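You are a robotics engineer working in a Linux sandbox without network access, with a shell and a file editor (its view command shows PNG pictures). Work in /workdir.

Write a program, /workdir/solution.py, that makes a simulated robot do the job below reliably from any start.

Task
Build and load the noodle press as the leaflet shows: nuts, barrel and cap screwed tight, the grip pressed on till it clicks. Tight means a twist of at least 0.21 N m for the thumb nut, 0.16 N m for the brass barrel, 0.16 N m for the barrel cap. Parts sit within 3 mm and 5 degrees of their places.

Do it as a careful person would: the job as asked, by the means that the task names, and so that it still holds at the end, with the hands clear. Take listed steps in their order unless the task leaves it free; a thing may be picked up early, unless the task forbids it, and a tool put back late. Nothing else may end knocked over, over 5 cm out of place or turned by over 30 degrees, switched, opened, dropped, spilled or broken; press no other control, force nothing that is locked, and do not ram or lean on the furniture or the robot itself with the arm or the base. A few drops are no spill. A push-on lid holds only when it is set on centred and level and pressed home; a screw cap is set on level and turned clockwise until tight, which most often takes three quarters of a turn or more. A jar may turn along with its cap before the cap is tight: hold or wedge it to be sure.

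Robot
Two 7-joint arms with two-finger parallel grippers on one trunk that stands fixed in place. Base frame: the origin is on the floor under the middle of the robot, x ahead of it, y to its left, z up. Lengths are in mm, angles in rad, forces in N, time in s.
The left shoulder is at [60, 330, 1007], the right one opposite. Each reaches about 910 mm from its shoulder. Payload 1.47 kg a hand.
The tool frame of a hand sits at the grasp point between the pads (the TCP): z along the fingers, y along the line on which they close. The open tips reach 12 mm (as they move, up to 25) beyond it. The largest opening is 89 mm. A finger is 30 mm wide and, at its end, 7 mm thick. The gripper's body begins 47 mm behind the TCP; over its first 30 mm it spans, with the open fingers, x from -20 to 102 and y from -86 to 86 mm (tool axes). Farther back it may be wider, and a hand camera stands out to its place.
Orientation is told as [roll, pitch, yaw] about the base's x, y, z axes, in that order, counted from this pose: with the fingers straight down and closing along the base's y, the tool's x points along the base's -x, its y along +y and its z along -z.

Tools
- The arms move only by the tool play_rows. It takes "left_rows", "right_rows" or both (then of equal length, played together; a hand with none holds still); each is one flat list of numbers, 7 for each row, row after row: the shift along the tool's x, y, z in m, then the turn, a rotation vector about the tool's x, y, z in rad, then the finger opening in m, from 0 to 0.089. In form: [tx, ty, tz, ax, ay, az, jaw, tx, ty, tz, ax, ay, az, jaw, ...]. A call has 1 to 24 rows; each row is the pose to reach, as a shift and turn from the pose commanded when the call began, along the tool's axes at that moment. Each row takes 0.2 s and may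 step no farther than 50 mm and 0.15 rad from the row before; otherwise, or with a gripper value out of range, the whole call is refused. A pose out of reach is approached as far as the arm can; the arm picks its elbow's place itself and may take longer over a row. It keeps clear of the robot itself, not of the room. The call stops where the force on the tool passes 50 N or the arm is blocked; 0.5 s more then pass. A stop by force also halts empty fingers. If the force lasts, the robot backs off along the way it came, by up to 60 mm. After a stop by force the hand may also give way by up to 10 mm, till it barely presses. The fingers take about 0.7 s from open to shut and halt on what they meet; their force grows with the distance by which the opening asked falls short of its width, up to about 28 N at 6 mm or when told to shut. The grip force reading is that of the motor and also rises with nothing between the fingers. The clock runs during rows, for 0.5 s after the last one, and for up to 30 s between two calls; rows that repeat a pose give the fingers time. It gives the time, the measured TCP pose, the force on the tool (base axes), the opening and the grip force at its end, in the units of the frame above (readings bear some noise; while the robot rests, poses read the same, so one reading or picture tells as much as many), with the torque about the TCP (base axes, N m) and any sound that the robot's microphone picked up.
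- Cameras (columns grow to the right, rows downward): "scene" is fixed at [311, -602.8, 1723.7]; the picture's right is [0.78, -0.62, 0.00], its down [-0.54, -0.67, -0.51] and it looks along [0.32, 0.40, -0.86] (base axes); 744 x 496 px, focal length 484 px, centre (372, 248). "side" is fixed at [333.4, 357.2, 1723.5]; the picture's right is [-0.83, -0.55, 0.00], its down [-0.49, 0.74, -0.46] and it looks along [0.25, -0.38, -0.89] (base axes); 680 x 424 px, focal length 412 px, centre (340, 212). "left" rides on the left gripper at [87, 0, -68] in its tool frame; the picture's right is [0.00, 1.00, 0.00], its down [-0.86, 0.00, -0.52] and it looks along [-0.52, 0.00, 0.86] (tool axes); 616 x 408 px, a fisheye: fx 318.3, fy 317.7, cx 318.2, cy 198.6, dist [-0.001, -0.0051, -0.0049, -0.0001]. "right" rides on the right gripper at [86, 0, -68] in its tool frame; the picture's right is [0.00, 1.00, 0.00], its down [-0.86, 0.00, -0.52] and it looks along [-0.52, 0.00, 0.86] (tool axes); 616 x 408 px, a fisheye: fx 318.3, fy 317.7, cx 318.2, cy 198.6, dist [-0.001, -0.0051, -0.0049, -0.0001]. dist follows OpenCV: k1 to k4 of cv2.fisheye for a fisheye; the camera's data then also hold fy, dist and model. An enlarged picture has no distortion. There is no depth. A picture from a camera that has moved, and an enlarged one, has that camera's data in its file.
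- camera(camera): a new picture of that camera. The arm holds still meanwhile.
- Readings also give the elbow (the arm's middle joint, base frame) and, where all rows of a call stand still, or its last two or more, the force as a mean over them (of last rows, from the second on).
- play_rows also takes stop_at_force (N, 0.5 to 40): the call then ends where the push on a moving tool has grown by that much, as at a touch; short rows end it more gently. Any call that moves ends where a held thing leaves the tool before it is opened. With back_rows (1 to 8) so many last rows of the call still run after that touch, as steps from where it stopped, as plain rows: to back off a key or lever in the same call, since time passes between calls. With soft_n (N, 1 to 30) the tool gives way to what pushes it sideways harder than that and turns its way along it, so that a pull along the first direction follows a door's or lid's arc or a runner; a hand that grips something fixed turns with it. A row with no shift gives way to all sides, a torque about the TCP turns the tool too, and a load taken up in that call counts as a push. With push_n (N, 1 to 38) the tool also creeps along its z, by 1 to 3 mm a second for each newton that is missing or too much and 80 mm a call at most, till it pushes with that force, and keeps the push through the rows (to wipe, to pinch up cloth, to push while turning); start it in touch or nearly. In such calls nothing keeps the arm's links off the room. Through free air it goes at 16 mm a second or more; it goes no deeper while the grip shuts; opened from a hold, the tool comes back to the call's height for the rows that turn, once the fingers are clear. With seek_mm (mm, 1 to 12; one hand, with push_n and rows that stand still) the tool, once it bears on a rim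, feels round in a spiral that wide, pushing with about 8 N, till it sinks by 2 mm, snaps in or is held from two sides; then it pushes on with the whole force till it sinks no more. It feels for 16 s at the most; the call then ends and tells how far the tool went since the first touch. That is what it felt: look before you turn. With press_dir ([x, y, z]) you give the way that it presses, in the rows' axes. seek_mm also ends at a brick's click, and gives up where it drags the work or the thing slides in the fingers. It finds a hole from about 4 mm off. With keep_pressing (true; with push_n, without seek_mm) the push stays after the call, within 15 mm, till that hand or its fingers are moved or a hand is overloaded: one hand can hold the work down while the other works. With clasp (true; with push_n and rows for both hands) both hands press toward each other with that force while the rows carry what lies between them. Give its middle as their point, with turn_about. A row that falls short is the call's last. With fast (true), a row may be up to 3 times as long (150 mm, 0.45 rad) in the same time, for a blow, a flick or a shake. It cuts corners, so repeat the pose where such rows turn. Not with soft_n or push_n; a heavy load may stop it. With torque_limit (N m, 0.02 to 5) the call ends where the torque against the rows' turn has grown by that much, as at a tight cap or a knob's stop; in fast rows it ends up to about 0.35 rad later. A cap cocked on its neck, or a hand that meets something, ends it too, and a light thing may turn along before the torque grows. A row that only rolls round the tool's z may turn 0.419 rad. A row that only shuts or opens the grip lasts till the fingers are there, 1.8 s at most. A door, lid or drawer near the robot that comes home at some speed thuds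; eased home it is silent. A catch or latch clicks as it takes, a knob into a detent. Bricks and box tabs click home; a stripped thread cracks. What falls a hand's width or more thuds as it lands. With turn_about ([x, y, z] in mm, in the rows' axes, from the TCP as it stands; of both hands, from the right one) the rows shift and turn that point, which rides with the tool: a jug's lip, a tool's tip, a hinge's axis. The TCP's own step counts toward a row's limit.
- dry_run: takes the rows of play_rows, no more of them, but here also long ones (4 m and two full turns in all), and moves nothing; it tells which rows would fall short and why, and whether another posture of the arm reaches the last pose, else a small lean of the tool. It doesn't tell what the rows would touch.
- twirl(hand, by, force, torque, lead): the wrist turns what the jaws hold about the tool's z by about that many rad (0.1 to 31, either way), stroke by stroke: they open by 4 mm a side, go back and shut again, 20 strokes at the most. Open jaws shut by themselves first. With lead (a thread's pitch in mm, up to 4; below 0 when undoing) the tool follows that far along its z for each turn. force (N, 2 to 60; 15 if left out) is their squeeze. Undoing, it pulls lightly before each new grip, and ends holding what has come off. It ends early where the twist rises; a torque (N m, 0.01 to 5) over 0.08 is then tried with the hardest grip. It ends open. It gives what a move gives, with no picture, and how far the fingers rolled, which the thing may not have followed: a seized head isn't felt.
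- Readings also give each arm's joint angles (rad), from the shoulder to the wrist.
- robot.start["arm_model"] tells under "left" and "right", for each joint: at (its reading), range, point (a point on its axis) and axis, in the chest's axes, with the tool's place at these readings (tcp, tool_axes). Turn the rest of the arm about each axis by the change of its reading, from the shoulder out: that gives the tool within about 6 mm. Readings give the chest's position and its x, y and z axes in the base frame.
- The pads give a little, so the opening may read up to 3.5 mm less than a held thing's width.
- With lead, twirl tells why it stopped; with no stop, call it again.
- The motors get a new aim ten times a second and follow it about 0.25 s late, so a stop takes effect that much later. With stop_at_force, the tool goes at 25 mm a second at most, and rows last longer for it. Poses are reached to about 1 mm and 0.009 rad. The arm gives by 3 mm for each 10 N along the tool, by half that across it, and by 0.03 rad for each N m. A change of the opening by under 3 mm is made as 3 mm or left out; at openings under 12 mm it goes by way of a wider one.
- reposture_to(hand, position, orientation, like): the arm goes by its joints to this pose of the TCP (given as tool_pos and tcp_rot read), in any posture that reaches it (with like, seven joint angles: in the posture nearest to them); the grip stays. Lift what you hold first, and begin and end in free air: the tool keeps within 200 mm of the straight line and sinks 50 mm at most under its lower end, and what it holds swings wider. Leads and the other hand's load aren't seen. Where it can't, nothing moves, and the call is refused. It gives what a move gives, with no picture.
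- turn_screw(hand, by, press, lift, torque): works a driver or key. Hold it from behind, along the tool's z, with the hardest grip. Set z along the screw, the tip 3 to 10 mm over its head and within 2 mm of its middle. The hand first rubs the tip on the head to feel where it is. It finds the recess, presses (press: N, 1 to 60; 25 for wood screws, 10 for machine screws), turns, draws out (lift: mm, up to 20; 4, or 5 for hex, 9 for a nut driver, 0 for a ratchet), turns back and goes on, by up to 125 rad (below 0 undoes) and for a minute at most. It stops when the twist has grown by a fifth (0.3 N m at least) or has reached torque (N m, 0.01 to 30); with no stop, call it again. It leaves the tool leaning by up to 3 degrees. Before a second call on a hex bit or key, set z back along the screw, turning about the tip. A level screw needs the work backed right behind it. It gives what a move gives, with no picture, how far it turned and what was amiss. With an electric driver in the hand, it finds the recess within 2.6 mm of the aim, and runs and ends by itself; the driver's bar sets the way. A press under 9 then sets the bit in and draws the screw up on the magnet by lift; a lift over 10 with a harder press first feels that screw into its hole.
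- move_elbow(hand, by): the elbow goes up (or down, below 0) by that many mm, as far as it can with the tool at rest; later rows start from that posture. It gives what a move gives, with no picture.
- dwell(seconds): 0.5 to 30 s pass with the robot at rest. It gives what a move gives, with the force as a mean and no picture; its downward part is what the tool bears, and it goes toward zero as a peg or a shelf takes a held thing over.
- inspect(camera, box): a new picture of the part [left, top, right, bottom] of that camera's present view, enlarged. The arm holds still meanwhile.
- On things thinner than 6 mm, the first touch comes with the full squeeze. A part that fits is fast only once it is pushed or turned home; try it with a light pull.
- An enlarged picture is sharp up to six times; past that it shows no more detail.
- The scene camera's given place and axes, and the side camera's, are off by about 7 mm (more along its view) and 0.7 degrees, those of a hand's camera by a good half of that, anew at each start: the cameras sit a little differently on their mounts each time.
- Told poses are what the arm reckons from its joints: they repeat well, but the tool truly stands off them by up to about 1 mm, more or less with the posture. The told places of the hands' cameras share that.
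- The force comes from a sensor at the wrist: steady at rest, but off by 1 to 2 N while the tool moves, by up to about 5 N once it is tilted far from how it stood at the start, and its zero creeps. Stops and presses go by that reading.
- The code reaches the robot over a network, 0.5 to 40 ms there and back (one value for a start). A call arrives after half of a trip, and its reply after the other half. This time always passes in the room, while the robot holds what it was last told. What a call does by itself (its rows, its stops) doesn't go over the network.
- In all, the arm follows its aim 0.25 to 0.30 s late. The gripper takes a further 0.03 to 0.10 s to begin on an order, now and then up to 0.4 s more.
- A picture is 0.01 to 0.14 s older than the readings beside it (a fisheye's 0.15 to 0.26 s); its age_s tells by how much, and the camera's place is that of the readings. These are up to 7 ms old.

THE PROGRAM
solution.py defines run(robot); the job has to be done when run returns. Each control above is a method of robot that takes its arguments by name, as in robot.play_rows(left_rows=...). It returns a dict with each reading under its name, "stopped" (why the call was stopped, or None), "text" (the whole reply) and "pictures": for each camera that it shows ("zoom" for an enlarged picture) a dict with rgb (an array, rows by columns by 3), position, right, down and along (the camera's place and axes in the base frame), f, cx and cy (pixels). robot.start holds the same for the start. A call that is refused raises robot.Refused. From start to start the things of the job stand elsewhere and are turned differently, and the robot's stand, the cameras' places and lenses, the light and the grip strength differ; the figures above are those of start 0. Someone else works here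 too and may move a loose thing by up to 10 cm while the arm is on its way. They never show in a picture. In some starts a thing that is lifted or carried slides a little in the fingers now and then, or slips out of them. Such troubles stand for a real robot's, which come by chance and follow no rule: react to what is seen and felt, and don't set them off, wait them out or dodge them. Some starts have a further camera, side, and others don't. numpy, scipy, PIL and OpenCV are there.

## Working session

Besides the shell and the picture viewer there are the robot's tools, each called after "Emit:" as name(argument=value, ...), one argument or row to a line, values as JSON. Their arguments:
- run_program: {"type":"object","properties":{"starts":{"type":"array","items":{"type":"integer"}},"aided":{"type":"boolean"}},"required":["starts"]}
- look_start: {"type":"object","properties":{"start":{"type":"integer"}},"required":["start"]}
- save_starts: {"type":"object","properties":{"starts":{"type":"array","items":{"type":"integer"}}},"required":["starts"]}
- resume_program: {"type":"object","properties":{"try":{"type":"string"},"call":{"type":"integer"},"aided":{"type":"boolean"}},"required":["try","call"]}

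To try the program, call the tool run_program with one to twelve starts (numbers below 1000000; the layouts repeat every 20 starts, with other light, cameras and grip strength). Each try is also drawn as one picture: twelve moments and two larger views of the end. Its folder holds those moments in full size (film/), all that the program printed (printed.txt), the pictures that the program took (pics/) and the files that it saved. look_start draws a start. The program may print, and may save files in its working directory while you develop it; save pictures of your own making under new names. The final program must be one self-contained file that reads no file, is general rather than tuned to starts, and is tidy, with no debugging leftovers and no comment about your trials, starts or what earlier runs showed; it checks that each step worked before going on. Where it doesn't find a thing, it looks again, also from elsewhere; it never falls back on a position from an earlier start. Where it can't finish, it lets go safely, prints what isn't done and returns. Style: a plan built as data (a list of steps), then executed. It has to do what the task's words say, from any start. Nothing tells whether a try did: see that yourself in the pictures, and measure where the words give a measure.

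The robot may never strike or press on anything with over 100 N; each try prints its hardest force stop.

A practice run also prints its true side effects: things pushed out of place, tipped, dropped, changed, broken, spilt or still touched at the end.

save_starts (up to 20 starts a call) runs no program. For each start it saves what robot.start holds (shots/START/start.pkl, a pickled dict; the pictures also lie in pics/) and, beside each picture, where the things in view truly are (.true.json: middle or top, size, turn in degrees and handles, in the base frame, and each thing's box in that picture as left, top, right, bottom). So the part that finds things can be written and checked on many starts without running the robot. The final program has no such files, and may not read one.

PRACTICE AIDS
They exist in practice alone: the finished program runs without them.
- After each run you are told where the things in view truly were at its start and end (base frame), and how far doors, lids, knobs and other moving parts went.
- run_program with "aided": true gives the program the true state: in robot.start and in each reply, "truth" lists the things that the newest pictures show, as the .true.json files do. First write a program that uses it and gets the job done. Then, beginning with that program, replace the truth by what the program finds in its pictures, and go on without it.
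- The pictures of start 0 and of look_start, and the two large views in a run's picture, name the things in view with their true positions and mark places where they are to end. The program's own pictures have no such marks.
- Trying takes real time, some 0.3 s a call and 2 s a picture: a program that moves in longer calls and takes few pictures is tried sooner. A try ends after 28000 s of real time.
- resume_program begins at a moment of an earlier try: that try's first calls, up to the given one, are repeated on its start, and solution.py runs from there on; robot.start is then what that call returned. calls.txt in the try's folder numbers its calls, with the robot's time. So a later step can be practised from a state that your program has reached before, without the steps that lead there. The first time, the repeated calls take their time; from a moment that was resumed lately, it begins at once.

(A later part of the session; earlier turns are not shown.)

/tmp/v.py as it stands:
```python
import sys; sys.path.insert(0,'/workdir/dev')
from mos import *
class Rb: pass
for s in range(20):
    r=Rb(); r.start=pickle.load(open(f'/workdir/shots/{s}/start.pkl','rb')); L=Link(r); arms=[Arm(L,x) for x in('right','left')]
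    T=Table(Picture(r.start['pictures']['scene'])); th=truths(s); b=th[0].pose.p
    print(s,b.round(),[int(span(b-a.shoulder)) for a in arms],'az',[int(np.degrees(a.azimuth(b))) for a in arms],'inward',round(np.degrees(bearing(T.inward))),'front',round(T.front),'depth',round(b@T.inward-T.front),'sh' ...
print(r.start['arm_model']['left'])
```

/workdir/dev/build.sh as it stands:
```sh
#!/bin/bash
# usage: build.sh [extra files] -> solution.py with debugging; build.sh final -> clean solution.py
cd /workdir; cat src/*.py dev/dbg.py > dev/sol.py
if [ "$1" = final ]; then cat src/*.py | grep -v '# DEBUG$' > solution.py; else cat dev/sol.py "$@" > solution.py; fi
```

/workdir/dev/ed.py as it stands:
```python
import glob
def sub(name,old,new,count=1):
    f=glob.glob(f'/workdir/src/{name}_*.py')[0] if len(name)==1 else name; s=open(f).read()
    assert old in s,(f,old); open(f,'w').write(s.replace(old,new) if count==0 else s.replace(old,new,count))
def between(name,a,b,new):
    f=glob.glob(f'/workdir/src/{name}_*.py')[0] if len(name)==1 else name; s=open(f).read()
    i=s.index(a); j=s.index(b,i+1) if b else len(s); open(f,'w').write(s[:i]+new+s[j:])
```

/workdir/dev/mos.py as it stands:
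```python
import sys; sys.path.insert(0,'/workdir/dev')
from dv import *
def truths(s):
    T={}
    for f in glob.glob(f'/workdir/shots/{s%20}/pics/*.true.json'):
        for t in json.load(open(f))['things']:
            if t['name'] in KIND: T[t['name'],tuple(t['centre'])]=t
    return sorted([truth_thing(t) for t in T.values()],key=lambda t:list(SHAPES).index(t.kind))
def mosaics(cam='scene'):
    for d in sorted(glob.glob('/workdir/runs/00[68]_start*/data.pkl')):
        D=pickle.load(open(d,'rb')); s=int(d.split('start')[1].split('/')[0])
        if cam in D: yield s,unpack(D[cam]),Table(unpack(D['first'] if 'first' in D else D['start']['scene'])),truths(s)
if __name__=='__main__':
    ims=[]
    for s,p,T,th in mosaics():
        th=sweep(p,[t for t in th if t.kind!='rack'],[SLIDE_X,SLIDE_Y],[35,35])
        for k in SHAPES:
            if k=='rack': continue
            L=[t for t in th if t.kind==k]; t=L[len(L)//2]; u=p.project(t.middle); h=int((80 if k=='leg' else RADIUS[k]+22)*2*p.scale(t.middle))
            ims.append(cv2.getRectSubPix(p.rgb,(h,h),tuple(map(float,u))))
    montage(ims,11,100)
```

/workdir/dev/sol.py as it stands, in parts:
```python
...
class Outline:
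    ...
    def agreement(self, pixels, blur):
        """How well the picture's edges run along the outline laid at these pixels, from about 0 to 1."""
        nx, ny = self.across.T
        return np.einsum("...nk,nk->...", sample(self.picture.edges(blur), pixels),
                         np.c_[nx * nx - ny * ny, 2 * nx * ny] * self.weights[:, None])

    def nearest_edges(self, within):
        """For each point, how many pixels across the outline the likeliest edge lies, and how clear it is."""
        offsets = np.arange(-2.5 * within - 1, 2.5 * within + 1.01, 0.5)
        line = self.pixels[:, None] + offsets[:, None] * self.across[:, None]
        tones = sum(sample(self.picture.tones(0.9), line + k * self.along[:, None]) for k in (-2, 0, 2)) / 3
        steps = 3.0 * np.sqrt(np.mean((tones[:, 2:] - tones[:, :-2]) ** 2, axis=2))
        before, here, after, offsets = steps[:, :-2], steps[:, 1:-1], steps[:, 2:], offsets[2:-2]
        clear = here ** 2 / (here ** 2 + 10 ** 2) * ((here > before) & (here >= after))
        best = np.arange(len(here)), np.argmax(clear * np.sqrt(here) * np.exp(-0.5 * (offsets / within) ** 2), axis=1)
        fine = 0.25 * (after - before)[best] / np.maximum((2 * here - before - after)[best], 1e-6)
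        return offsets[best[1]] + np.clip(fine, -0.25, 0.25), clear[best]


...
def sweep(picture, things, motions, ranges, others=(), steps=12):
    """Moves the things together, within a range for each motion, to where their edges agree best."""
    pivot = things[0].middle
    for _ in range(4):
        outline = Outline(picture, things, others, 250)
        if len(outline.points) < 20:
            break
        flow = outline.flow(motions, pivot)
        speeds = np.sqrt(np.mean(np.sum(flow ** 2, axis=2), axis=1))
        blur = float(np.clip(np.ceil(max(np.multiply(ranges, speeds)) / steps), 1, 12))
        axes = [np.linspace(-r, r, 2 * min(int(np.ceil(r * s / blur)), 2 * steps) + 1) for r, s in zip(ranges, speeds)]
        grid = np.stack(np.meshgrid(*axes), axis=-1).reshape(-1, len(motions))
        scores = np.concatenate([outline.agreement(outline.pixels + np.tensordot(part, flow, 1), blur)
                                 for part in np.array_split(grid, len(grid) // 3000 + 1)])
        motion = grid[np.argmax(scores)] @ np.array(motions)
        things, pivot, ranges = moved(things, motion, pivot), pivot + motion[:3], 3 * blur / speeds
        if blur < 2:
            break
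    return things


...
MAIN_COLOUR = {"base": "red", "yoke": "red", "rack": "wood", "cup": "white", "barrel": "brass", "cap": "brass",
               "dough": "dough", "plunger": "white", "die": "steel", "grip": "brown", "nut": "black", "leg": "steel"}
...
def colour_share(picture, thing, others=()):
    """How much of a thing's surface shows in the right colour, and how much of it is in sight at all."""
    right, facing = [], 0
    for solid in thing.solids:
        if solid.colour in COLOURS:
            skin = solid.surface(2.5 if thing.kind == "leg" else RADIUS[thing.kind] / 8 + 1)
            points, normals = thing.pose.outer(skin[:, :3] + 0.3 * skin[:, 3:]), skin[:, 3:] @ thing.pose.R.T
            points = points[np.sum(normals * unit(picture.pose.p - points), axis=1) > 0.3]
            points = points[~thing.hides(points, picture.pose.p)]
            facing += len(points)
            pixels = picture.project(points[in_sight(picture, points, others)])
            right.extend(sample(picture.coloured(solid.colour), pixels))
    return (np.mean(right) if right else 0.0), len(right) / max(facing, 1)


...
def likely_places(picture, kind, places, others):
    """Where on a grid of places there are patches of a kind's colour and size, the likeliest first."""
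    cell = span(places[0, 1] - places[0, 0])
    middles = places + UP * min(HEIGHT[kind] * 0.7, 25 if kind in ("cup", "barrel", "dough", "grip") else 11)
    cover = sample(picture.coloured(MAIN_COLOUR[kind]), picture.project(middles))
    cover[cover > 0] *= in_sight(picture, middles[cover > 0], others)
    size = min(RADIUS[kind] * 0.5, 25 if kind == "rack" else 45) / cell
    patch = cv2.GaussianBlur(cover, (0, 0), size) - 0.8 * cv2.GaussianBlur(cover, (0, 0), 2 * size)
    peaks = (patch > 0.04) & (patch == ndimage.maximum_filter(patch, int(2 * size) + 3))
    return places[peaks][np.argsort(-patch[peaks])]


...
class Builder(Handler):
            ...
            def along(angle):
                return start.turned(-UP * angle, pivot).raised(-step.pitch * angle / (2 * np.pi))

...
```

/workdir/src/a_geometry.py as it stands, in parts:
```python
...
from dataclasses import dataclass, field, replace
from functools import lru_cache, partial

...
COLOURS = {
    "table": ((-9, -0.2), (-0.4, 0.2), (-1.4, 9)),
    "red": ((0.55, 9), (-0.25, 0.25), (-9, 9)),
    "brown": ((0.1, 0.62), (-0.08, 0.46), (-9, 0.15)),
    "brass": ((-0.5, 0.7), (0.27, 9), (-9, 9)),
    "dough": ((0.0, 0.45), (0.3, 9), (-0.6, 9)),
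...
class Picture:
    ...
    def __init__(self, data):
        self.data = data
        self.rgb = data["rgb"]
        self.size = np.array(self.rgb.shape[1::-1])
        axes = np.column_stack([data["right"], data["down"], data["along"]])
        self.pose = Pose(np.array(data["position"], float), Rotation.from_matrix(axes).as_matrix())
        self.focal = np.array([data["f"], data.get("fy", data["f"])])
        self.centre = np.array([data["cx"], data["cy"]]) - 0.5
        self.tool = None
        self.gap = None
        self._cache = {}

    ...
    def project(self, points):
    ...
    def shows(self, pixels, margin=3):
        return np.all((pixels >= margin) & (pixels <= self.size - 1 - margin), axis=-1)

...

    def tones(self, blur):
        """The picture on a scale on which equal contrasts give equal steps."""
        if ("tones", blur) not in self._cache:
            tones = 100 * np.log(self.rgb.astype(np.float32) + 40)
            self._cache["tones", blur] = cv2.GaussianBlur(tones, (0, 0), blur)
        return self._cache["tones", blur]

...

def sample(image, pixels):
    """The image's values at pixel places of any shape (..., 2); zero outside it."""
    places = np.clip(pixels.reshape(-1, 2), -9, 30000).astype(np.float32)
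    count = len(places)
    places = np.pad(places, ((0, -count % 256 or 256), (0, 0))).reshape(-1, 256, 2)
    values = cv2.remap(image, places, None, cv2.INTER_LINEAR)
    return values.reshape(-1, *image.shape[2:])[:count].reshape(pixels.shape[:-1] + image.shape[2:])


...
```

Emit:
run_program(
  starts=[60,61,62,63,64,65,68,69,70,72,75,79],
  aided=true,
)

```text
start 60: the program crashed; ended at 1158 s after 643 calls; force stops 0; side effects: none; picture: runs/018_start60/film.png
truly, at the start (base frame, mm): press base middle [675.0, -100.0, 799.0], turned -90.0 degrees; catching cup middle [770.0, -299.0, 756.0], turned -97.0 degrees; press yoke middle [666.0, 112.0, 750.0], turned 128.0 degrees; press leg middle [578.0, 302.0, 787.0], turned -98.0 degrees; press leg middle [627.0, 295.0, 787.0], turned -98.0 degrees; press leg middle [677.0, 288.0, 787.0], turned -98.0 degrees; noodle die middle [574.0, -296.0, 748.0], turned -30.0 degrees; dough roll middle [657.0, -289.0, 757.0], turned -127.0 degrees; press plunger middle [650.0, -458.0, 783.0], turned 67.0 degrees; thumb nut middle [810.0, 49.0, 748.0], turned -130.0 degrees; thumb nut middle [523.0, 173.0, 748.0], turned -12.0 degrees; thumb nut middle [828.0, 130.0, 748.0], turned 9.0 degrees; brass barrel middle [538.0, -526.0, 767.0], turned -42.0 degrees; barrel cap middle [656.0, -368.0, 748.0], turned -159.0 degrees; plunger grip middle [886.0, -314.0, 755.0], turned -43.0 degrees
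truly, at the end (base frame, mm): press base middle [675.0, -100.0, 799.0], turned -90.0 degrees; catching cup middle [675.0, -101.0, 772.0], turned -47.0 degrees; press yoke middle [666.0, -85.0, 841.0], turned 30.0 degrees; press leg middle [640.0, -37.0, 793.0], turned -131.0 degrees; press leg middle [639.0, -163.0, 793.0], turned -103.0 degrees; press leg middle [747.0, -101.0, 793.0], turned -91.0 degrees; noodle die middle [676.0, -100.0, 852.0], turned -10.0 degrees; dough roll middle [675.0, -100.0, 878.0], turned -106.0 degrees; press plunger middle [675.0, -99.0, 939.0], turned 97.0 degrees; thumb nut middle [639.0, -162.0, 852.0], turned -164.0 degrees; thumb nut middle [639.0, -38.0, 852.0], turned -53.0 degrees; thumb nut middle [747.0, -100.0, 852.0], turned -27.0 degrees; brass barrel middle [675.0, -100.0, 882.0], turned -125.0 degrees; barrel cap middle [666.0, -417.0, 775.0], turned 33.0 degrees; plunger grip middle [886.0, -314.0, 755.0], turned -43.0 degrees
trouble: the fingers did not shut on the cap
trouble: the fingers did not shut on the cap
trouble: the fingers did not shut on the cap
trouble: the fingers did not shut on the cap
trouble: the fingers did not shut on the cap
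Stopped because the fingers did not shut on the cap. Not done: cap, grip.
Traceback (most recent call last):
  File "solution.py", line 1787, in run
    builder.park(arm)
    ~~~~~~~~~~~~^^^^^
  File "solution.py", line 1273, in park
    arm.go(*self.way(arm, pose, arm.gap))
    ~~~~~~^^^^^^^^^^^^^^^^^^^^^^^^^^^^^^^
  File "solution.py", line 662, in go
    raise Trouble(f"the {self.side} arm did not arrive: {reply['stopped'] or 'it fell short'}")
<run_path>.Trouble: the right arm did not arrive: stopped in row 20 (right hand): the held thing left the tool; the commanded pose is now the measured one

start 61: the program ran to its end; ended at 1159 s after 649 calls; force stops 0; side effects: none; picture: runs/018_start61/film.png
truly, at the start (base frame, mm): press base middle [422.0, -503.0, 799.0], turned -131.0 degrees; catching cup middle [598.0, -573.0, 756.0], turned 46.0 degrees; press yoke middle [698.0, -447.0, 750.0], turned 149.0 degrees; press leg middle [704.0, -201.0, 787.0], turned -132.0 degrees; press leg middle [741.0, -234.0, 787.0], turned -132.0 degrees; press leg middle [779.0, -267.0, 787.0], turned -132.0 degrees; noodle die middle [567.0, -303.0, 748.0], turned -176.0 degrees; dough roll middle [484.0, -682.0, 757.0], turned -113.0 degrees; press plunger middle [346.0, -785.0, 783.0], turned -135.0 degrees; thumb nut middle [549.0, -399.0, 748.0], turned 56.0 degrees; thumb nut middle [458.0, -321.0, 748.0], turned -163.0 degrees; thumb nut middle [623.0, -170.0, 748.0], turned -30.0 degrees; brass barrel middle [323.0, -669.0, 767.0], turned 12.0 degrees; barrel cap middle [46.0, -660.0, 748.0], turned -152.0 degrees; plunger grip middle [135.0, -760.0, 755.0], turned -110.0 degrees
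truly, at the end (base frame, mm): press base middle [422.0, -503.0, 799.0], turned -132.0 degrees; catching cup middle [421.0, -501.0, 772.0], turned 75.0 degrees; press yoke middle [404.0, -509.0, 841.0], turned 109.0 degrees; press leg middle [475.0, -550.0, 793.0], turned -139.0 degrees; press leg middle [354.0, -526.0, 793.0], turned -146.0 degrees; press leg middle [436.0, -432.0, 793.0], turned -162.0 degrees; noodle die middle [422.0, -503.0, 852.0], turned 155.0 degrees; dough roll middle [422.0, -505.0, 878.0], turned -123.0 degrees; press plunger middle [421.0, -502.0, 939.0], turned -108.0 degrees; thumb nut middle [353.0, -525.0, 852.0], turned 24.0 degrees; thumb nut middle [476.0, -550.0, 852.0], turned 163.0 degrees; thumb nut middle [436.0, -432.0, 852.0], turned -75.0 degrees; brass barrel middle [421.0, -503.0, 882.0], turned -168.0 degrees; barrel cap middle [421.0, -503.0, 918.0], turned 92.0 degrees; plunger grip middle [421.0, -502.0, 986.0], turned -53.0 degrees

start 62: the program did not end by itself; ended at 1 s after 7 calls; force stops 0; side effects: none; picture: runs/018_start62/film.png
truly, at the start (base frame, mm): press base middle [675.0, -150.0, 799.0], turned -90.0 degrees; catching cup middle [794.0, -339.0, 756.0], turned -130.0 degrees; press yoke middle [703.0, 67.0, 750.0], turned -81.0 degrees; press leg middle [616.0, 245.0, 787.0], turned -80.0 degrees; press leg middle [665.0, 253.0, 787.0], turned -80.0 degrees; press leg middle [714.0, 262.0, 787.0], turned -80.0 degrees; noodle die middle [543.0, -101.0, 748.0], turned -107.0 degrees; dough roll middle [789.0, -450.0, 757.0], turned -126.0 degrees; press plunger middle [534.0, -304.0, 783.0], turned 137.0 degrees; thumb nut middle [549.0, 51.0, 748.0], turned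 -28.0 degrees; thumb nut middle [544.0, 109.0, 748.0], turned 155.0 degrees; thumb nut middle [517.0, 251.0, 748.0], turned -116.0 degrees; brass barrel middle [602.0, -467.0, 767.0], turned 11.0 degrees; barrel cap middle [826.0, -140.0, 748.0], turned -158.0 degrees; plunger grip middle [649.0, -596.0, 755.0], turned 130.0 degrees
truly, at the end (base frame, mm): press base middle [675.0, -150.0, 799.0], turned -90.0 degrees; catching cup middle [794.0, -339.0, 756.0], turned -130.0 degrees; press yoke middle [703.0, 67.0, 750.0], turned -81.0 degrees; press leg middle [616.0, 245.0, 787.0], turned -80.0 degrees; press leg middle [665.0, 253.0, 787.0], turned -80.0 degrees; press leg middle [714.0, 262.0, 787.0], turned -80.0 degrees; noodle die middle [543.0, -101.0, 748.0], turned -107.0 degrees; dough roll middle [789.0, -450.0, 757.0], turned -126.0 degrees; press plunger middle [534.0, -304.0, 783.0], turned 137.0 degrees; thumb nut middle [549.0, 51.0, 748.0], turned -28.0 degrees; thumb nut middle [544.0, 109.0, 748.0], turned 155.0 degrees; thumb nut middle [517.0, 251.0, 748.0], turned -116.0 degrees; brass barrel middle [602.0, -467.0, 767.0], turned 11.0 degrees; barrel cap middle [826.0, -140.0, 748.0], turned -158.0 degrees; plunger grip middle [649.0, -596.0, 755.0], turned 130.0 degrees

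start 63: the program did not end by itself; ended at 1 s after 8 calls; force stops 0; side effects: none; picture: runs/018_start63/film.png
truly, at the start (base frame, mm): press base middle [662.0, -65.0, 799.0], turned 89.0 degrees; catching cup middle [763.0, -239.0, 756.0], turned 6.0 degrees; press yoke middle [693.0, 160.0, 750.0], turned -90.0 degrees; press leg middle [644.0, 350.0, 787.0], turned -118.0 degrees; press leg middle [688.0, 326.0, 787.0], turned -118.0 degrees; press leg middle [732.0, 302.0, 787.0], turned -118.0 degrees; noodle die middle [781.0, -325.0, 748.0], turned -166.0 degrees; dough roll middle [658.0, -410.0, 757.0], turned 57.0 degrees; press plunger middle [660.0, -302.0, 783.0], turned -159.0 degrees; thumb nut middle [847.0, -59.0, 748.0], turned 8.0 degrees; thumb nut middle [793.0, 77.0, 748.0], turned -91.0 degrees; thumb nut middle [591.0, 208.0, 748.0], turned 115.0 degrees; brass barrel middle [749.0, -411.0, 767.0], turned 98.0 degrees; barrel cap middle [551.0, -287.0, 748.0], turned -52.0 degrees; plunger grip middle [547.0, -377.0, 755.0], turned -113.0 degrees; green cruet middle [140.0, -810.0, 797.0], turned -180.0 degrees
truly, at the end (base frame, mm): press base middle [662.0, -65.0, 799.0], turned 89.0 degrees; catching cup middle [763.0, -239.0, 756.0], turned 6.0 degrees; press yoke middle [693.0, 160.0, 750.0], turned -90.0 degrees; press leg middle [644.0, 350.0, 787.0], turned -118.0 degrees; press leg middle [688.0, 326.0, 787.0], turned -118.0 degrees; press leg middle [732.0, 302.0, 787.0], turned -118.0 degrees; noodle die middle [781.0, -325.0, 748.0], turned -166.0 degrees; dough roll middle [658.0, -410.0, 757.0], turned 57.0 degrees; press plunger middle [660.0, -302.0, 783.0], turned -159.0 degrees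; thumb nut middle [847.0, -59.0, 748.0], turned 8.0 degrees; thumb nut middle [793.0, 77.0, 748.0], turned -91.0 degrees; thumb nut middle [591.0, 208.0, 748.0], turned 115.0 degrees; brass barrel middle [749.0, -411.0, 767.0], turned 98.0 degrees; barrel cap middle [551.0, -287.0, 748.0], turned -52.0 degrees; plunger grip middle [547.0, -377.0, 755.0], turned -113.0 degrees; green cruet middle [140.0, -810.0, 797.0], turned -180.0 degrees

start 64: the program crashed; ended at 1255 s after 734 calls; force stops 0; side effects: none; picture: runs/018_start64/film.png
truly, at the start (base frame, mm): press base middle [687.0, -43.0, 799.0], turned -1.0 degrees; catching cup middle [832.0, -230.0, 756.0], turned 72.0 degrees; press yoke middle [808.0, 165.0, 750.0], turned -118.0 degrees; press leg middle [615.0, 349.0, 787.0], turned -103.0 degrees; press leg middle [663.0, 338.0, 787.0], turned -103.0 degrees; press leg middle [712.0, 327.0, 787.0], turned -103.0 degrees; noodle die middle [543.0, -76.0, 748.0], turned 69.0 degrees; dough roll middle [555.0, -361.0, 757.0], turned 16.0 degrees; press plunger middle [570.0, -476.0, 783.0], turned -154.0 degrees; thumb nut middle [546.0, 20.0, 748.0], turned -77.0 degrees; thumb nut middle [544.0, 299.0, 748.0], turned -39.0 degrees; thumb nut middle [837.0, 314.0, 748.0], turned -41.0 degrees; brass barrel middle [647.0, -288.0, 767.0], turned 156.0 degrees; barrel cap middle [548.0, -241.0, 748.0], turned -66.0 degrees; plunger grip middle [768.0, -426.0, 755.0], turned -24.0 degrees
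truly, at the end (base frame, mm): press base middle [686.0, -52.0, 799.0], turned -8.0 degrees; catching cup middle [687.0, -52.0, 772.0], turned 66.0 degrees; press yoke middle [700.0, -63.0, 841.0], turned -129.0 degrees; press leg middle [697.0, 19.0, 793.0], turned -134.0 degrees; press leg middle [620.0, -79.0, 793.0], turned -136.0 degrees; press leg middle [742.0, -97.0, 793.0], turned -95.0 degrees; noodle die middle [686.0, -52.0, 852.0], turned 107.0 degrees; dough roll middle [684.0, -53.0, 878.0], turned -6.0 degrees; press plunger middle [686.0, -52.0, 939.0], turned -153.0 degrees; thumb nut middle [619.0, -79.0, 852.0], turned -109.0 degrees; thumb nut middle [696.0, 19.0, 852.0], turned -78.0 degrees; thumb nut middle [742.0, -97.0, 852.0], turned -90.0 degrees; brass barrel middle [686.0, -52.0, 882.0], turned 136.0 degrees; barrel cap middle [686.0, -52.0, 922.0], turned 69.0 degrees; plunger grip middle [768.0, -426.0, 755.0], turned -24.0 degrees
trouble: the left arm did not arrive: it fell short
trouble: the right arm did not arrive: it fell short
trouble: the fingers did not shut on the cap
trouble: the fingers did not shut on the cap
trouble: the fingers did not shut on the cap
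trouble: the fingers did not shut on the cap
trouble: the fingers did not shut on the cap
Stopped because the fingers did not shut on the cap. Not done: cap, grip.
Traceback (most recent call last):
  File "solution.py", line 1787, in run
    builder.park(arm)
    ~~~~~~~~~~~~^^^^^
  File "solution.py", line 1273, in park
    arm.go(*self.way(arm, pose, arm.gap))
    ~~~~~~^^^^^^^^^^^^^^^^^^^^^^^^^^^^^^^
  File "solution.py", line 662, in go
    raise Trouble(f"the {self.side} arm did not arrive: {reply['stopped'] or 'it fell short'}")
<run_path>.Trouble: the right arm did not arrive: stopped in row 5 (right hand): the held thing left the tool; the commanded pose is now the measured one

start 65: the program did not end by itself; ended at 0 s after 8 calls; force stops 0; side effects: none; picture: runs/018_start65/film.png
truly, at the start (base frame, mm): press base middle [675.0, -100.0, 799.0], turned -90.0 degrees; catching cup middle [869.0, -216.0, 756.0], turned 14.0 degrees; press yoke middle [755.0, 103.0, 750.0], turned -105.0 degrees; press leg middle [649.0, 268.0, 787.0], turned -106.0 degrees; press leg middle [697.0, 254.0, 787.0], turned -106.0 degrees; press leg middle [745.0, 241.0, 787.0], turned -106.0 degrees; noodle die middle [666.0, -354.0, 748.0], turned -168.0 degrees; dough roll middle [825.0, -49.0, 757.0], turned 39.0 degrees; press plunger middle [538.0, -161.0, 783.0], turned -18.0 degrees; thumb nut middle [600.0, -348.0, 748.0], turned 76.0 degrees; thumb nut middle [589.0, 58.0, 748.0], turned 37.0 degrees; thumb nut middle [546.0, 258.0, 748.0], turned -162.0 degrees; brass barrel middle [624.0, -440.0, 767.0], turned 14.0 degrees; barrel cap middle [789.0, -435.0, 748.0], turned -120.0 degrees; plunger grip middle [634.0, -236.0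, 755.0], turned -13.0 degrees
truly, at the end (base frame, mm): press base middle [675.0, -100.0, 799.0], turned -90.0 degrees; catching cup middle [869.0, -216.0, 756.0], turned 14.0 degrees; press yoke middle [755.0, 103.0, 750.0], turned -105.0 degrees; press leg middle [649.0, 268.0, 787.0], turned -106.0 degrees; press leg middle [697.0, 254.0, 787.0], turned -106.0 degrees; press leg middle [745.0, 241.0, 787.0], turned -106.0 degrees; noodle die middle [666.0, -354.0, 748.0], turned -168.0 degrees; dough roll middle [825.0, -49.0, 757.0], turned 39.0 degrees; press plunger middle [538.0, -161.0, 783.0], turned -18.0 degrees; thumb nut middle [600.0, -348.0, 748.0], turned 76.0 degrees; thumb nut middle [589.0, 58.0, 748.0], turned 37.0 degrees; thumb nut middle [546.0, 258.0, 748.0], turned -162.0 degrees; brass barrel middle [624.0, -440.0, 767.0], turned 14.0 degrees; barrel cap middle [789.0, -435.0, 748.0], turned -120.0 degrees; plunger grip middle [634.0, -236.0, 755.0], turned -13.0 degrees

start 68: the program did not end by itself; ended at 1 s after 8 calls; force stops 0; side effects: none; picture: runs/018_start68/film.png
truly, at the start (base frame, mm): press base middle [675.0, -150.0, 799.0], turned -90.0 degrees; catching cup middle [865.0, -168.0, 756.0], turned 13.0 degrees; press yoke middle [698.0, 58.0, 750.0], turned -138.0 degrees; press leg middle [618.0, 233.0, 787.0], turned -106.0 degrees; press leg middle [666.0, 220.0, 787.0], turned -106.0 degrees; press leg middle [714.0, 206.0, 787.0], turned -106.0 degrees; noodle die middle [565.0, -329.0, 748.0], turned -130.0 degrees; dough roll middle [889.0, -281.0, 757.0], turned 161.0 degrees; press plunger middle [543.0, -534.0, 783.0], turned -85.0 degrees; thumb nut middle [529.0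, -226.0, 748.0], turned -148.0 degrees; thumb nut middle [531.0, 34.0, 748.0], turned 40.0 degrees; thumb nut middle [868.0, -79.0, 748.0], turned 75.0 degrees; brass barrel middle [639.0, -443.0, 767.0], turned 70.0 degrees; barrel cap middle [805.0, -550.0, 748.0], turned 84.0 degrees; plunger grip middle [730.0, -367.0, 755.0], turned -36.0 degrees
truly, at the end (base frame, mm): press base middle [675.0, -150.0, 799.0], turned -90.0 degrees; catching cup middle [865.0, -168.0, 756.0], turned 13.0 degrees; press yoke middle [698.0, 58.0, 750.0], turned -138.0 degrees; press leg middle [618.0, 233.0, 787.0], turned -106.0 degrees; press leg middle [666.0, 220.0, 787.0], turned -106.0 degrees; press leg middle [714.0, 206.0, 787.0], turned -106.0 degrees; noodle die middle [565.0, -329.0, 748.0], turned -130.0 degrees; dough roll middle [889.0, -281.0, 757.0], turned 161.0 degrees; press plunger middle [543.0, -534.0, 783.0], turned -85.0 degrees; thumb nut middle [529.0, -226.0, 748.0], turned -148.0 degrees; thumb nut middle [531.0, 34.0, 748.0], turned 40.0 degrees; thumb nut middle [868.0, -79.0, 748.0], turned 75.0 degrees; brass barrel middle [639.0, -443.0, 767.0], turned 70.0 degrees; barrel cap middle [805.0, -550.0, 748.0], turned 84.0 degrees; plunger grip middle [730.0, -367.0, 755.0], turned -36.0 degrees

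start 69: the program did not end by itself; ended at 1 s after 8 calls; force stops 0; side effects: none; picture: runs/018_start69/film.png
truly, at the start (base frame, mm): press base middle [608.0, -41.0, 799.0], turned 86.0 degrees; catching cup middle [828.0, -134.0, 756.0], turned -122.0 degrees; press yoke middle [849.0, 221.0, 750.0], turned 105.0 degrees; press leg middle [616.0, 331.0, 787.0], turned -93.0 degrees; press leg middle [666.0, 328.0, 787.0], turned -93.0 degrees; press leg middle [716.0, 326.0, 787.0], turned -93.0 degrees; noodle die middle [758.0, -312.0, 748.0], turned 143.0 degrees; dough roll middle [746.0, -21.0, 757.0], turned -24.0 degrees; press plunger middle [843.0, -25.0, 783.0], turned 144.0 degrees; thumb nut middle [677.0, 161.0, 748.0], turned 112.0 degrees; thumb nut middle [659.0, 243.0, 748.0], turned -152.0 degrees; thumb nut middle [659.0, 389.0, 748.0], turned 4.0 degrees; brass barrel middle [573.0, -349.0, 767.0], turned -69.0 degrees; barrel cap middle [666.0, -244.0, 748.0], turned 175.0 degrees; plunger grip middle [642.0, -432.0, 755.0], turned 87.0 degrees
truly, at the end (base frame, mm): press base middle [608.0, -41.0, 799.0], turned 86.0 degrees; catching cup middle [828.0, -134.0, 756.0], turned -122.0 degrees; press yoke middle [849.0, 221.0, 750.0], turned 105.0 degrees; press leg middle [616.0, 331.0, 787.0], turned -93.0 degrees; press leg middle [666.0, 328.0, 787.0], turned -93.0 degrees; press leg middle [716.0, 326.0, 787.0], turned -93.0 degrees; noodle die middle [758.0, -312.0, 748.0], turned 143.0 degrees; dough roll middle [746.0, -21.0, 757.0], turned -24.0 degrees; press plunger middle [843.0, -25.0, 783.0], turned 144.0 degrees; thumb nut middle [677.0, 161.0, 748.0], turned 112.0 degrees; thumb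 nut middle [659.0, 243.0, 748.0], turned -152.0 degrees; thumb nut middle [659.0, 389.0, 748.0], turned 4.0 degrees; brass barrel middle [573.0, -349.0, 767.0], turned -69.0 degrees; barrel cap middle [666.0, -244.0, 748.0], turned 175.0 degrees; plunger grip middle [642.0, -432.0, 755.0], turned 87.0 degrees

start 70: the program did not end by itself; ended at 0 s after 6 calls; force stops 0; side effects: none; picture: runs/018_start70/film.png
truly, at the start (base frame, mm): press base middle [675.0, -150.0, 799.0], turned -90.0 degrees; catching cup middle [731.0, -474.0, 756.0], turned 20.0 degrees; press yoke middle [730.0, 79.0, 750.0], turned -145.0 degrees; press leg middle [645.0, 254.0, 787.0], turned -89.0 degrees; press leg middle [695.0, 254.0, 787.0], turned -89.0 degrees; press leg middle [745.0, 255.0, 787.0], turned -89.0 degrees; noodle die middle [858.0, -104.0, 748.0], turned -14.0 degrees; dough roll middle [568.0, -468.0, 757.0], turned -162.0 degrees; press plunger middle [850.0, -292.0, 783.0], turned -172.0 degrees; thumb nut middle [585.0, 78.0, 748.0], turned -117.0 degrees; thumb nut middle [517.0, 72.0, 748.0], turned 117.0 degrees; thumb nut middle [531.0, -11.0, 748.0], turned 28.0 degrees; brass barrel middle [761.0, -308.0, 767.0], turned -70.0 degrees; barrel cap middle [652.0, -352.0, 748.0], turned 101.0 degrees; plunger grip middle [579.0, -573.0, 755.0], turned -131.0 degrees
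truly, at the end (base frame, mm): press base middle [675.0, -150.0, 799.0], turned -90.0 degrees; catching cup middle [731.0, -474.0, 756.0], turned 20.0 degrees; press yoke middle [730.0, 79.0, 750.0], turned -145.0 degrees; press leg middle [645.0, 254.0, 787.0], turned -89.0 degrees; press leg middle [695.0, 254.0, 787.0], turned -89.0 degrees; press leg middle [745.0, 255.0, 787.0], turned -89.0 degrees; noodle die middle [858.0, -104.0, 748.0], turned -14.0 degrees; dough roll middle [568.0, -468.0, 757.0], turned -162.0 degrees; press plunger middle [850.0, -292.0, 783.0], turned -172.0 degrees; thumb nut middle [585.0, 78.0, 748.0], turned -117.0 degrees; thumb nut middle [517.0, 72.0, 748.0], turned 117.0 degrees; thumb nut middle [531.0, -11.0, 748.0], turned 28.0 degrees; brass barrel middle [761.0, -308.0, 767.0], turned -70.0 degrees; barrel cap middle [652.0, -352.0, 748.0], turned 101.0 degrees; plunger grip middle [579.0, -573.0, 755.0], turned -131.0 degrees

start 72: the program did not end by itself; ended at 1 s after 8 calls; force stops 0; side effects: none; picture: runs/018_start72/film.png
truly, at the start (base frame, mm): press base middle [680.0, -53.0, 799.0], turned -90.0 degrees; catching cup middle [871.0, -223.0, 756.0], turned -96.0 degrees; press yoke middle [761.0, 168.0, 750.0], turned 159.0 degrees; press leg middle [625.0, 305.0, 787.0], turned -90.0 degrees; press leg middle [675.0, 305.0, 787.0], turned -90.0 degrees; press leg middle [725.0, 305.0, 787.0], turned -90.0 degrees; noodle die middle [545.0, 78.0, 748.0], turned 92.0 degrees; dough roll middle [851.0, 2.0, 757.0], turned 108.0 degrees; press plunger middle [693.0, -294.0, 783.0], turned -8.0 degrees; thumb nut middle [590.0, 210.0, 748.0], turned 10.0 degrees; thumb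 nut middle [590.0, 371.0, 748.0], turned 132.0 degrees; thumb nut middle [824.0, 355.0, 748.0], turned -156.0 degrees; brass barrel middle [546.0, -203.0, 767.0], turned 74.0 degrees; barrel cap middle [876.0, -386.0, 748.0], turned 109.0 degrees; plunger grip middle [498.0, -297.0, 755.0], turned -167.0 degrees; peg board middle [675.0, 305.0, 754.0], turned -90.0 degrees
truly, at the end (base frame, mm): press base middle [680.0, -53.0, 799.0], turned -90.0 degrees; catching cup middle [871.0, -223.0, 756.0], turned -96.0 degrees; press yoke middle [761.0, 168.0, 750.0], turned 159.0 degrees; press leg middle [625.0, 305.0, 787.0], turned -90.0 degrees; press leg middle [675.0, 305.0, 787.0], turned -90.0 degrees; press leg middle [725.0, 305.0, 787.0], turned -90.0 degrees; noodle die middle [545.0, 78.0, 748.0], turned 92.0 degrees; dough roll middle [851.0, 2.0, 757.0], turned 108.0 degrees; press plunger middle [693.0, -294.0, 783.0], turned -8.0 degrees; thumb nut middle [590.0, 210.0, 748.0], turned 10.0 degrees; thumb nut middle [590.0, 371.0, 748.0], turned 132.0 degrees; thumb nut middle [824.0, 355.0, 748.0], turned -156.0 degrees; brass barrel middle [546.0, -203.0, 767.0], turned 74.0 degrees; barrel cap middle [876.0, -386.0, 748.0], turned 109.0 degrees; plunger grip middle [498.0, -297.0, 755.0], turned -167.0 degrees; peg board middle [675.0, 305.0, 754.0], turned -90.0 degrees

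start 75: the program ran to its end; ended at 734 s after 386 calls; force stops 0; side effects: none; picture: runs/018_start75/film.png
truly, at the start (base frame, mm): press base middle [704.0, -59.0, 799.0], turned -3.0 degrees; catching cup middle [781.0, -230.0, 756.0], turned 173.0 degrees; press yoke middle [809.0, 166.0, 750.0], turned 104.0 degrees; press leg middle [685.0, 374.0, 787.0], turned -118.0 degrees; press leg middle [729.0, 350.0, 787.0], turned -118.0 degrees; press leg middle [773.0, 327.0, 787.0], turned -118.0 degrees; noodle die middle [517.0, -402.0, 748.0], turned 178.0 degrees; dough roll middle [555.0, -171.0, 757.0], turned -167.0 degrees; press plunger middle [618.0, -458.0, 783.0], turned -32.0 degrees; thumb nut middle [630.0, 173.0, 748.0], turned -41.0 degrees; thumb nut middle [538.0, 119.0, 748.0], turned -118.0 degrees; thumb nut middle [690.0, 98.0, 748.0], turned 76.0 degrees; brass barrel middle [670.0, -274.0, 767.0], turned -105.0 degrees; barrel cap middle [890.0, -396.0, 748.0], turned 10.0 degrees; plunger grip middle [530.0, -94.0, 755.0], turned 121.0 degrees
truly, at the end (base frame, mm): press base middle [702.0, -58.0, 799.0], turned -2.0 degrees; catching cup middle [701.0, -59.0, 772.0], turned -169.0 degrees; press yoke middle [686.0, -67.0, 841.0], turned 118.0 degrees; press leg middle [704.0, 14.0, 793.0], turned -132.0 degrees; press leg middle [638.0, -93.0, 793.0], turned -135.0 degrees; press leg middle [763.0, -97.0, 793.0], turned -122.0 degrees; noodle die middle [517.0, -402.0, 748.0], turned 178.0 degrees; dough roll middle [555.0, -171.0, 757.0], turned -167.0 degrees; press plunger middle [618.0, -458.0, 783.0], turned -32.0 degrees; thumb nut middle [704.0, 14.0, 852.0], turned -67.0 degrees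; thumb nut middle [639.0, -92.0, 852.0], turned -147.0 degrees; thumb nut middle [690.0, 98.0, 748.0], turned 76.0 degrees; brass barrel middle [670.0, -274.0, 767.0], turned -105.0 degrees; barrel cap middle [890.0, -396.0, 748.0], turned 10.0 degrees; plunger grip middle [530.0, -94.0, 755.0], turned 121.0 degrees; green cruet middle [140.0, -810.0, 797.0], turned -180.0 degrees
trouble: the left arm did not arrive: it fell short
trouble: there is no free way for the right arm
trouble: there is no free way for the right arm
trouble: there is no free way for the right arm
trouble: there is no free way for the right arm
trouble: there is no free way for the right arm
Stopped because there is no free way for the right arm. Not done: nut, die, barrel, dough, plunger, cap, grip.

start 79: the program did not end by itself; ended at 0 s after 6 calls; force stops 0; side effects: none; picture: runs/018_start79/film.png
truly, at the start (base frame, mm): press base middle [677.0, -149.0, 799.0], turned -89.0 degrees; catching cup middle [872.0, -284.0, 756.0], turned 23.0 degrees; press yoke middle [732.0, 94.0, 750.0], turned -175.0 degrees; press leg middle [578.0, 229.0, 787.0], turned -64.0 degrees; press leg middle [622.0, 251.0, 787.0], turned -64.0 degrees; press leg middle [667.0, 273.0, 787.0], turned -64.0 degrees; noodle die middle [531.0, -52.0, 748.0], turned -137.0 degrees; dough roll middle [880.0, -107.0, 757.0], turned -111.0 degrees; press plunger middle [686.0, -475.0, 783.0], turned -174.0 degrees; thumb nut middle [788.0, -19.0, 748.0], turned -141.0 degrees; thumb nut middle [536.0, 28.0, 748.0], turned -158.0 degrees; thumb nut middle [572.0, 104.0, 748.0], turned 140.0 degrees; brass barrel middle [634.0, -559.0, 767.0], turned 39.0 degrees; barrel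 cap middle [565.0, -296.0, 748.0], turned 133.0 degrees; plunger grip middle [643.0, -316.0, 755.0], turned -92.0 degrees; peg board middle [622.0, 251.0, 754.0], turned -64.0 degrees
truly, at the end (base frame, mm): press base middle [677.0, -149.0, 799.0], turned -89.0 degrees; catching cup middle [872.0, -284.0, 756.0], turned 23.0 degrees; press yoke middle [732.0, 94.0, 750.0], turned -175.0 degrees; press leg middle [578.0, 229.0, 787.0], turned -64.0 degrees; press leg middle [622.0, 251.0, 787.0], turned -64.0 degrees; press leg middle [667.0, 273.0, 787.0], turned -64.0 degrees; noodle die middle [531.0, -52.0, 748.0], turned -137.0 degrees; dough roll middle [880.0, -107.0, 757.0], turned -111.0 degrees; press plunger middle [686.0, -475.0, 783.0], turned -174.0 degrees; thumb nut middle [788.0, -19.0, 748.0], turned -141.0 degrees; thumb nut middle [536.0, 28.0, 748.0], turned -158.0 degrees; thumb nut middle [572.0, 104.0, 748.0], turned 140.0 degrees; brass barrel middle [634.0, -559.0, 767.0], turned 39.0 degrees; barrel cap middle [565.0, -296.0, 748.0], turned 133.0 degrees; plunger grip middle [643.0, -316.0, 755.0], turned -92.0 degrees; peg board middle [622.0, 251.0, 754.0], turned -64.0 degrees
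```

```bash
cd /workdir/dev; python - <<'E'
from ed import *
between('a','    def tones(self, blur):','def sample(','''    def filtered(self, method, blur, pixels):
        """The values at some pixels of what a method makes of the picture; only the part needed is worked out."""
        spread = pixels.reshape(-1, 2).T
        low, high = (np.clip(end, 0, self.size - 1) for end in (spread.min(1, initial=9999), spread.max(1, initial=0)))
        known = self._windows.get((method, blur))
        if not (known and np.all(known[0] <= low) and np.all(high <= known[1])):
            low, high = np.minimum(low, high) - 30, high + 30
            corner, end = np.maximum(low - 4 * blur, 0).astype(int), (high + 4 * blur).astype(int)
            window = method(self.rgb[corner[1]:end[1], corner[0]:end[0]], blur)
            known = self._windows[method, blur] = low, high, corner, window
        return sample(known[3], pixels - known[2])

    @cached_property
    def smooth(self):
        return cv2.GaussianBlur(self.rgb, (0, 0), 1.0)

    @cached_property
    def table_green(self):
        r, g, _ = np.log(self.smooth[::4, ::4].reshape(-1, 3).T + 8.0)
        table = (r - g < -0.25) & (g > 3.8)
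        return np.median(g[table] if table.mean() > 0.03 else g)

    def coloured(self, colour, pixels):
        """Which of the pixels have this colour."""
        rgb = sample(self.smooth, pixels)
        r, g, b = np.moveaxis(np.log(rgb + 8.0), -1, 0)
        hues, (low, high) = np.stack([r - g, g - b, g - self.table_green], axis=-1), np.transpose(COLOURS[colour])
        glare = (rgb[..., 0] > 235) & (rgb[..., 1] > 235) & (colour in ("brass", "steel", "white"))
        return (np.all((low <= hues) & (hues <= high), axis=-1) | glare) & self.shows(pixels, 0)


def tones(rgb, blur):
    """A picture on a scale on which equal contrasts give equal steps."""
    return cv2.GaussianBlur(100 * np.log(rgb.astype(np.float32) + 40), (0, 0), blur)


def edges(rgb, blur):
    """For each pixel, its edge strength (0 to 1) times the cosine and sine of twice the edge's angle."""
    shades, gain = tones(rgb, blur), 2.5 * np.hypot(blur, 1.0) / 8
    gx, gy = cv2.Sobel(shades, -1, 1, 0, scale=gain), cv2.Sobel(shades, -1, 0, 1, scale=gain)
    cosine, sine = (cv2.transform(image, np.full((1, 3), 1 / 3)) for image in (gx * gx - gy * gy, 2 * gx * gy))
    step = np.sqrt(cv2.magnitude(cosine, sine)) + 1e-6
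    return cv2.merge([cosine, sine]) / (step * (step + 14))[..., None]


''')
sub('a','self._cache = {}','self._windows = {}')
sub('a','from functools import lru_cache, partial','from functools import cached_property, lru_cache, partial')
sub('a','''        spread = pixels.reshape(-1, 2).T
        low, high = (np.clip(end, 0, self.size - 1) for end in (spread.min(1, initial=9999), spread.max(1, initial=0)))
''','''        ends = [(pixels[..., k].min(initial=9999), pixels[..., k].max(initial=0)) for k in (0, 1)]
        low, high = np.clip(np.transpose(ends), 0, self.size - 1)
''')
sub('e','sample(self.picture.edges(blur), pixels)','self.picture.filtered(edges, blur, pixels)')
sub('e','''        tones = sum(sample(self.picture.tones(0.9), line + k * self.along[:, None]) for k in (-2, 0, 2)) / 3
        steps = 3.0 * np.sqrt(np.mean((tones[:, 2:] - tones[:, :-2]) ** 2, axis=2))''','''        shades = sum(self.picture.filtered(tones, 0.9, line + k * self.along[:, None]) for k in (-2, 0, 2)) / 3
        steps = 3.0 * np.sqrt(np.mean((shades[:, 2:] - shades[:, :-2]) ** 2, axis=2))''')
sub('f','right.extend(sample(picture.coloured(solid.colour), pixels))','right.extend(picture.coloured(solid.colour, pixels))')
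sub('f','cover = sample(picture.coloured(MAIN_COLOUR[kind]), picture.project(middles))','cover = picture.coloured(MAIN_COLOUR[kind], picture.project(middles)).astype(np.float32)')
sub('e','len(grid) // 3000 + 1','len(grid) // 1000 + 1')
E
cd ..; dev/build.sh; sed -i 's/,list(p._cache)/,[(t.kind,round(t.score,2)) for t in S.things]/' /tmp/v.py; OMP_NUM_THREADS=1 python /tmp/v.py; L(){ grep -n "TROUBLE" runs/018_start$1/log.txt | head -$2 | cut -d: -f1 | while read n; do sed -n "$((n-$3)),$((n))p" runs/018_start$1/log.txt | grep -v update| cut -c1-260; echo; done; }; L 60 2 7; L 64 3 8; L 75 2 7
```

```text
import 95 92 48
load 116 105 51
table 133 112 53
add 151 151 55
19.93027138710022 [('base', 0.53), ('yoke', 0.62), ('rack', 0.5), ('leg', 0.84), ('leg', 0.78), ('leg', 0.81), ('cup', 0.67), ('barrel', 0.62), ('cap', 0.55), ('dough', 0.89), ('plunger', 0.71), ('die', 0.72), ('grip', 0.52), ('nut', 0.88), ('nut', 0.8), ('nut', 0.73)]
[599 1089s] pick cap right cost 14 swing, tilt [0. 0.]
[600 1094s]   travel right [ 657. -368.  870.] joints [ 0.31  0.56 -0.46  1.61  0.28  1.03 -0.17] off [-0.7 -0.4  1.9]
[602 1094s]   measure cap [-0.4 -0.1] 0.72 (belief-truth [0.8 0.7 0. ] z[740.0, 756.0] yaw -159.0 tilt 0)
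[603 1098s]   travel right [ 657. -367.  781.] joints [ 0.29  0.71 -0.43  1.66  0.36  0.85 -0.23] off [ 0.1  0.2 -0.1]
[604 1098s]   measure cap [ 0.1 -0. ] 0.54 (belief-truth [0.9 0.7 0. ] z[740.0, 756.0] yaw -159.0 tilt 0)
[606 1101s] TROUBLE the fingers did not shut on the cap

[608 1105s] pick cap right cost 14 swing, tilt [0. 0.]
[609 1107s]   travel right [ 657. -367.  870.] joints [ 0.31  0.57 -0.46  1.61  0.29  1.03 -0.19] off [-0.2  0.4 -0.2]
[611 1107s]   measure cap [-0.4  0.2] 0.7 (belief-truth [ 1.  -0.3  0. ] z[740.0, 756.0] yaw -161.0 tilt 0)
[612 1111s]   travel right [ 658. -367.  781.] joints [ 0.27  0.7  -0.41  1.66  0.34  0.85 -0.21] off [ 0.4 -0.9 -0.2]
[613 1111s]   measure cap [-0.1  0.5] 0.57 (belief-truth [0.9 0.2 0. ] z[740.0, 756.0] yaw -161.0 tilt 0)
[615 1114s] TROUBLE the fingers did not shut on the cap

[142 256s]   lower: above 79.3 aside [-0.15  0.74] push [-0.2  0.2  0.3]
[143 258s]   lower: above 49.4 aside [ 0.45 -0.26] push [0.  0.2 0.3]
[144 260s]   lower: above 18.9 aside [-0.25 -0.06] push [ 0.4 -0.1  0.2]
[145 261s]   lower: above 7.8 aside [ 0.05 -0.06] push [ 0.  -0.5  0.2]
[146 263s]   lower: above 4.3 aside [-0.05 -0.06] push [-1.2  1.2  4.9]
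[147 264s]   lower: above 4.1 aside [ 0.88 -0.68] push [-1.7  2.1 10.6]
[148 265s]   lower: above 4.0 aside [ 0.35 -0.21] push [-2.9  2.5 15.2]
[148 265s]   rests at [-36.86  60.96  16.01] short 0.0
[150 269s] TROUBLE the left arm did not arrive: it fell short

[247 419s]   stroke 9.8 gap 29.2 push [ 1.1 -0.9  0.5] [ 1.8 -2.1  0.2] twist 0.03 [] 
[251 430s]   stroke 14.7 gap 30.0 push [ 0.  -0.2  0. ] [ 1.3  0.5 -0.3] twist 0.02 [] 
[255 440s]   stroke 19.5 gap 29.6 push [ 0.4  0.9 -0.2] [ 1.5 -1.2 -0.3] twist -0.03 [] 
[259 451s]   stroke 24.4 gap 27.9 push [ 1.3  2.  -0.3] [0.  0.7 0.4] twist 0.03 [] 
[264 467s]   stroke 29.3 gap 27.9 push [ 0.8  0.5 -0.2] [ 2.2  1.3 -2.7] twist -0.03 [] 
[269 483s]   stroke 34.2 gap 29.2 push [-0.1  1.1  0. ] [-0.9 -1.9  0.2] twist 0.02 [] 
[274 496s]    > play_rows stopped in row 5 (right hand): the torque grew by the amount asked; the commanded pose is now the measured one
[292 509s]   tight after 38.4 [0.   0.14 0.19 0.21 0.21 0.21 0.17 0.13 0.11 0.04 0.04 0.04 0.03 0.19 0.27 0.31 0.3  0.4  0.39]
[294 513s] TROUBLE the right arm did not arrive: it fell short

[687 1177s]   rests at [ -0.33  -1.   175.31] short 0.3
[690 1181s]   confirm cap [ 0.24 -0.91] 0.65 [0.96 0.84] (belief-truth [-0.6  1.9 -0. ] z[915.0, 931.0] yaw -3.0 tilt 0)
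[690 1181s] screw cap right [ 10. 140.]
[691 1184s]   travel right [687. -43. 985.] joints [ 0.33  0.85  0.09  0.77  0.1   1.47 -1.27] off [ 0.2 -0.1 -0.1]
[693 1184s]   measure cap [-0.1 -0.4] 0.65 (belief-truth [-1.   1.1 -0. ] z[915.0, 931.0] yaw -3.0 tilt 0)
[697 1192s]   stroke 2.5 gap 55.2 push [0.4 0.1 0.3] [6.8 1.  0.1] twist 0.07 [] (belief-truth [-1.   1.1  1. ] z[914.0, 930.0] yaw -145.0 tilt 0)
[702 1200s]   stroke 4.9 gap 54.9 push [3.2 0.5 0.3] [ 3.  -0.2  0. ] twist 0.04 [] (belief-truth [-0.6  1.2  0.2] z[914.0, 930.0] yaw 75.0 tilt 0)
[705 1206s] TROUBLE the fingers did not shut on the cap

[120 230s]   lower: above 48.6 aside [-0.35  0.59] push [2.7 0.7 0.4]
[121 232s]   lower: above 18.9 aside [-0.   -0.91] push [2.5 1.1 1. ]
[122 234s]   lower: above 7.2 aside [-0.48  0.03] push [1.  0.7 0. ]
[123 235s]   lower: above 4.0 aside [-0.38 -0.07] push [-1.4  1.7  4.7]
[124 236s]   lower: above 3.9 aside [ 0.41 -0.35] push [-2.3  1.7  9.2]
[125 237s]   lower: above 3.9 aside [ 0.35 -0.25] push [-3.7  3.9 14. ]
[125 237s]   rests at [-36.35  61.86  15.92] short -0.1
[127 242s] TROUBLE the left arm did not arrive: it fell short

[358 670s] ==== step 7
[358 670s] pick nut right cost 22 swing, tilt [-40.  20.]
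[362 689s]   travel right [687.  98. 870.] joints [ 0.45  1.04  0.48  0.88 -0.74  1.1   1.03] off [-0.9 -0.   0.4]
[364 689s]   measure nut [ 0.1 -0.7] 0.63 (belief-truth [ 0.8 -1.2  0. ] z[740.0, 756.0] yaw 76.0 tilt 0)
[364 689s] TROUBLE there is no free way for the right arm
```

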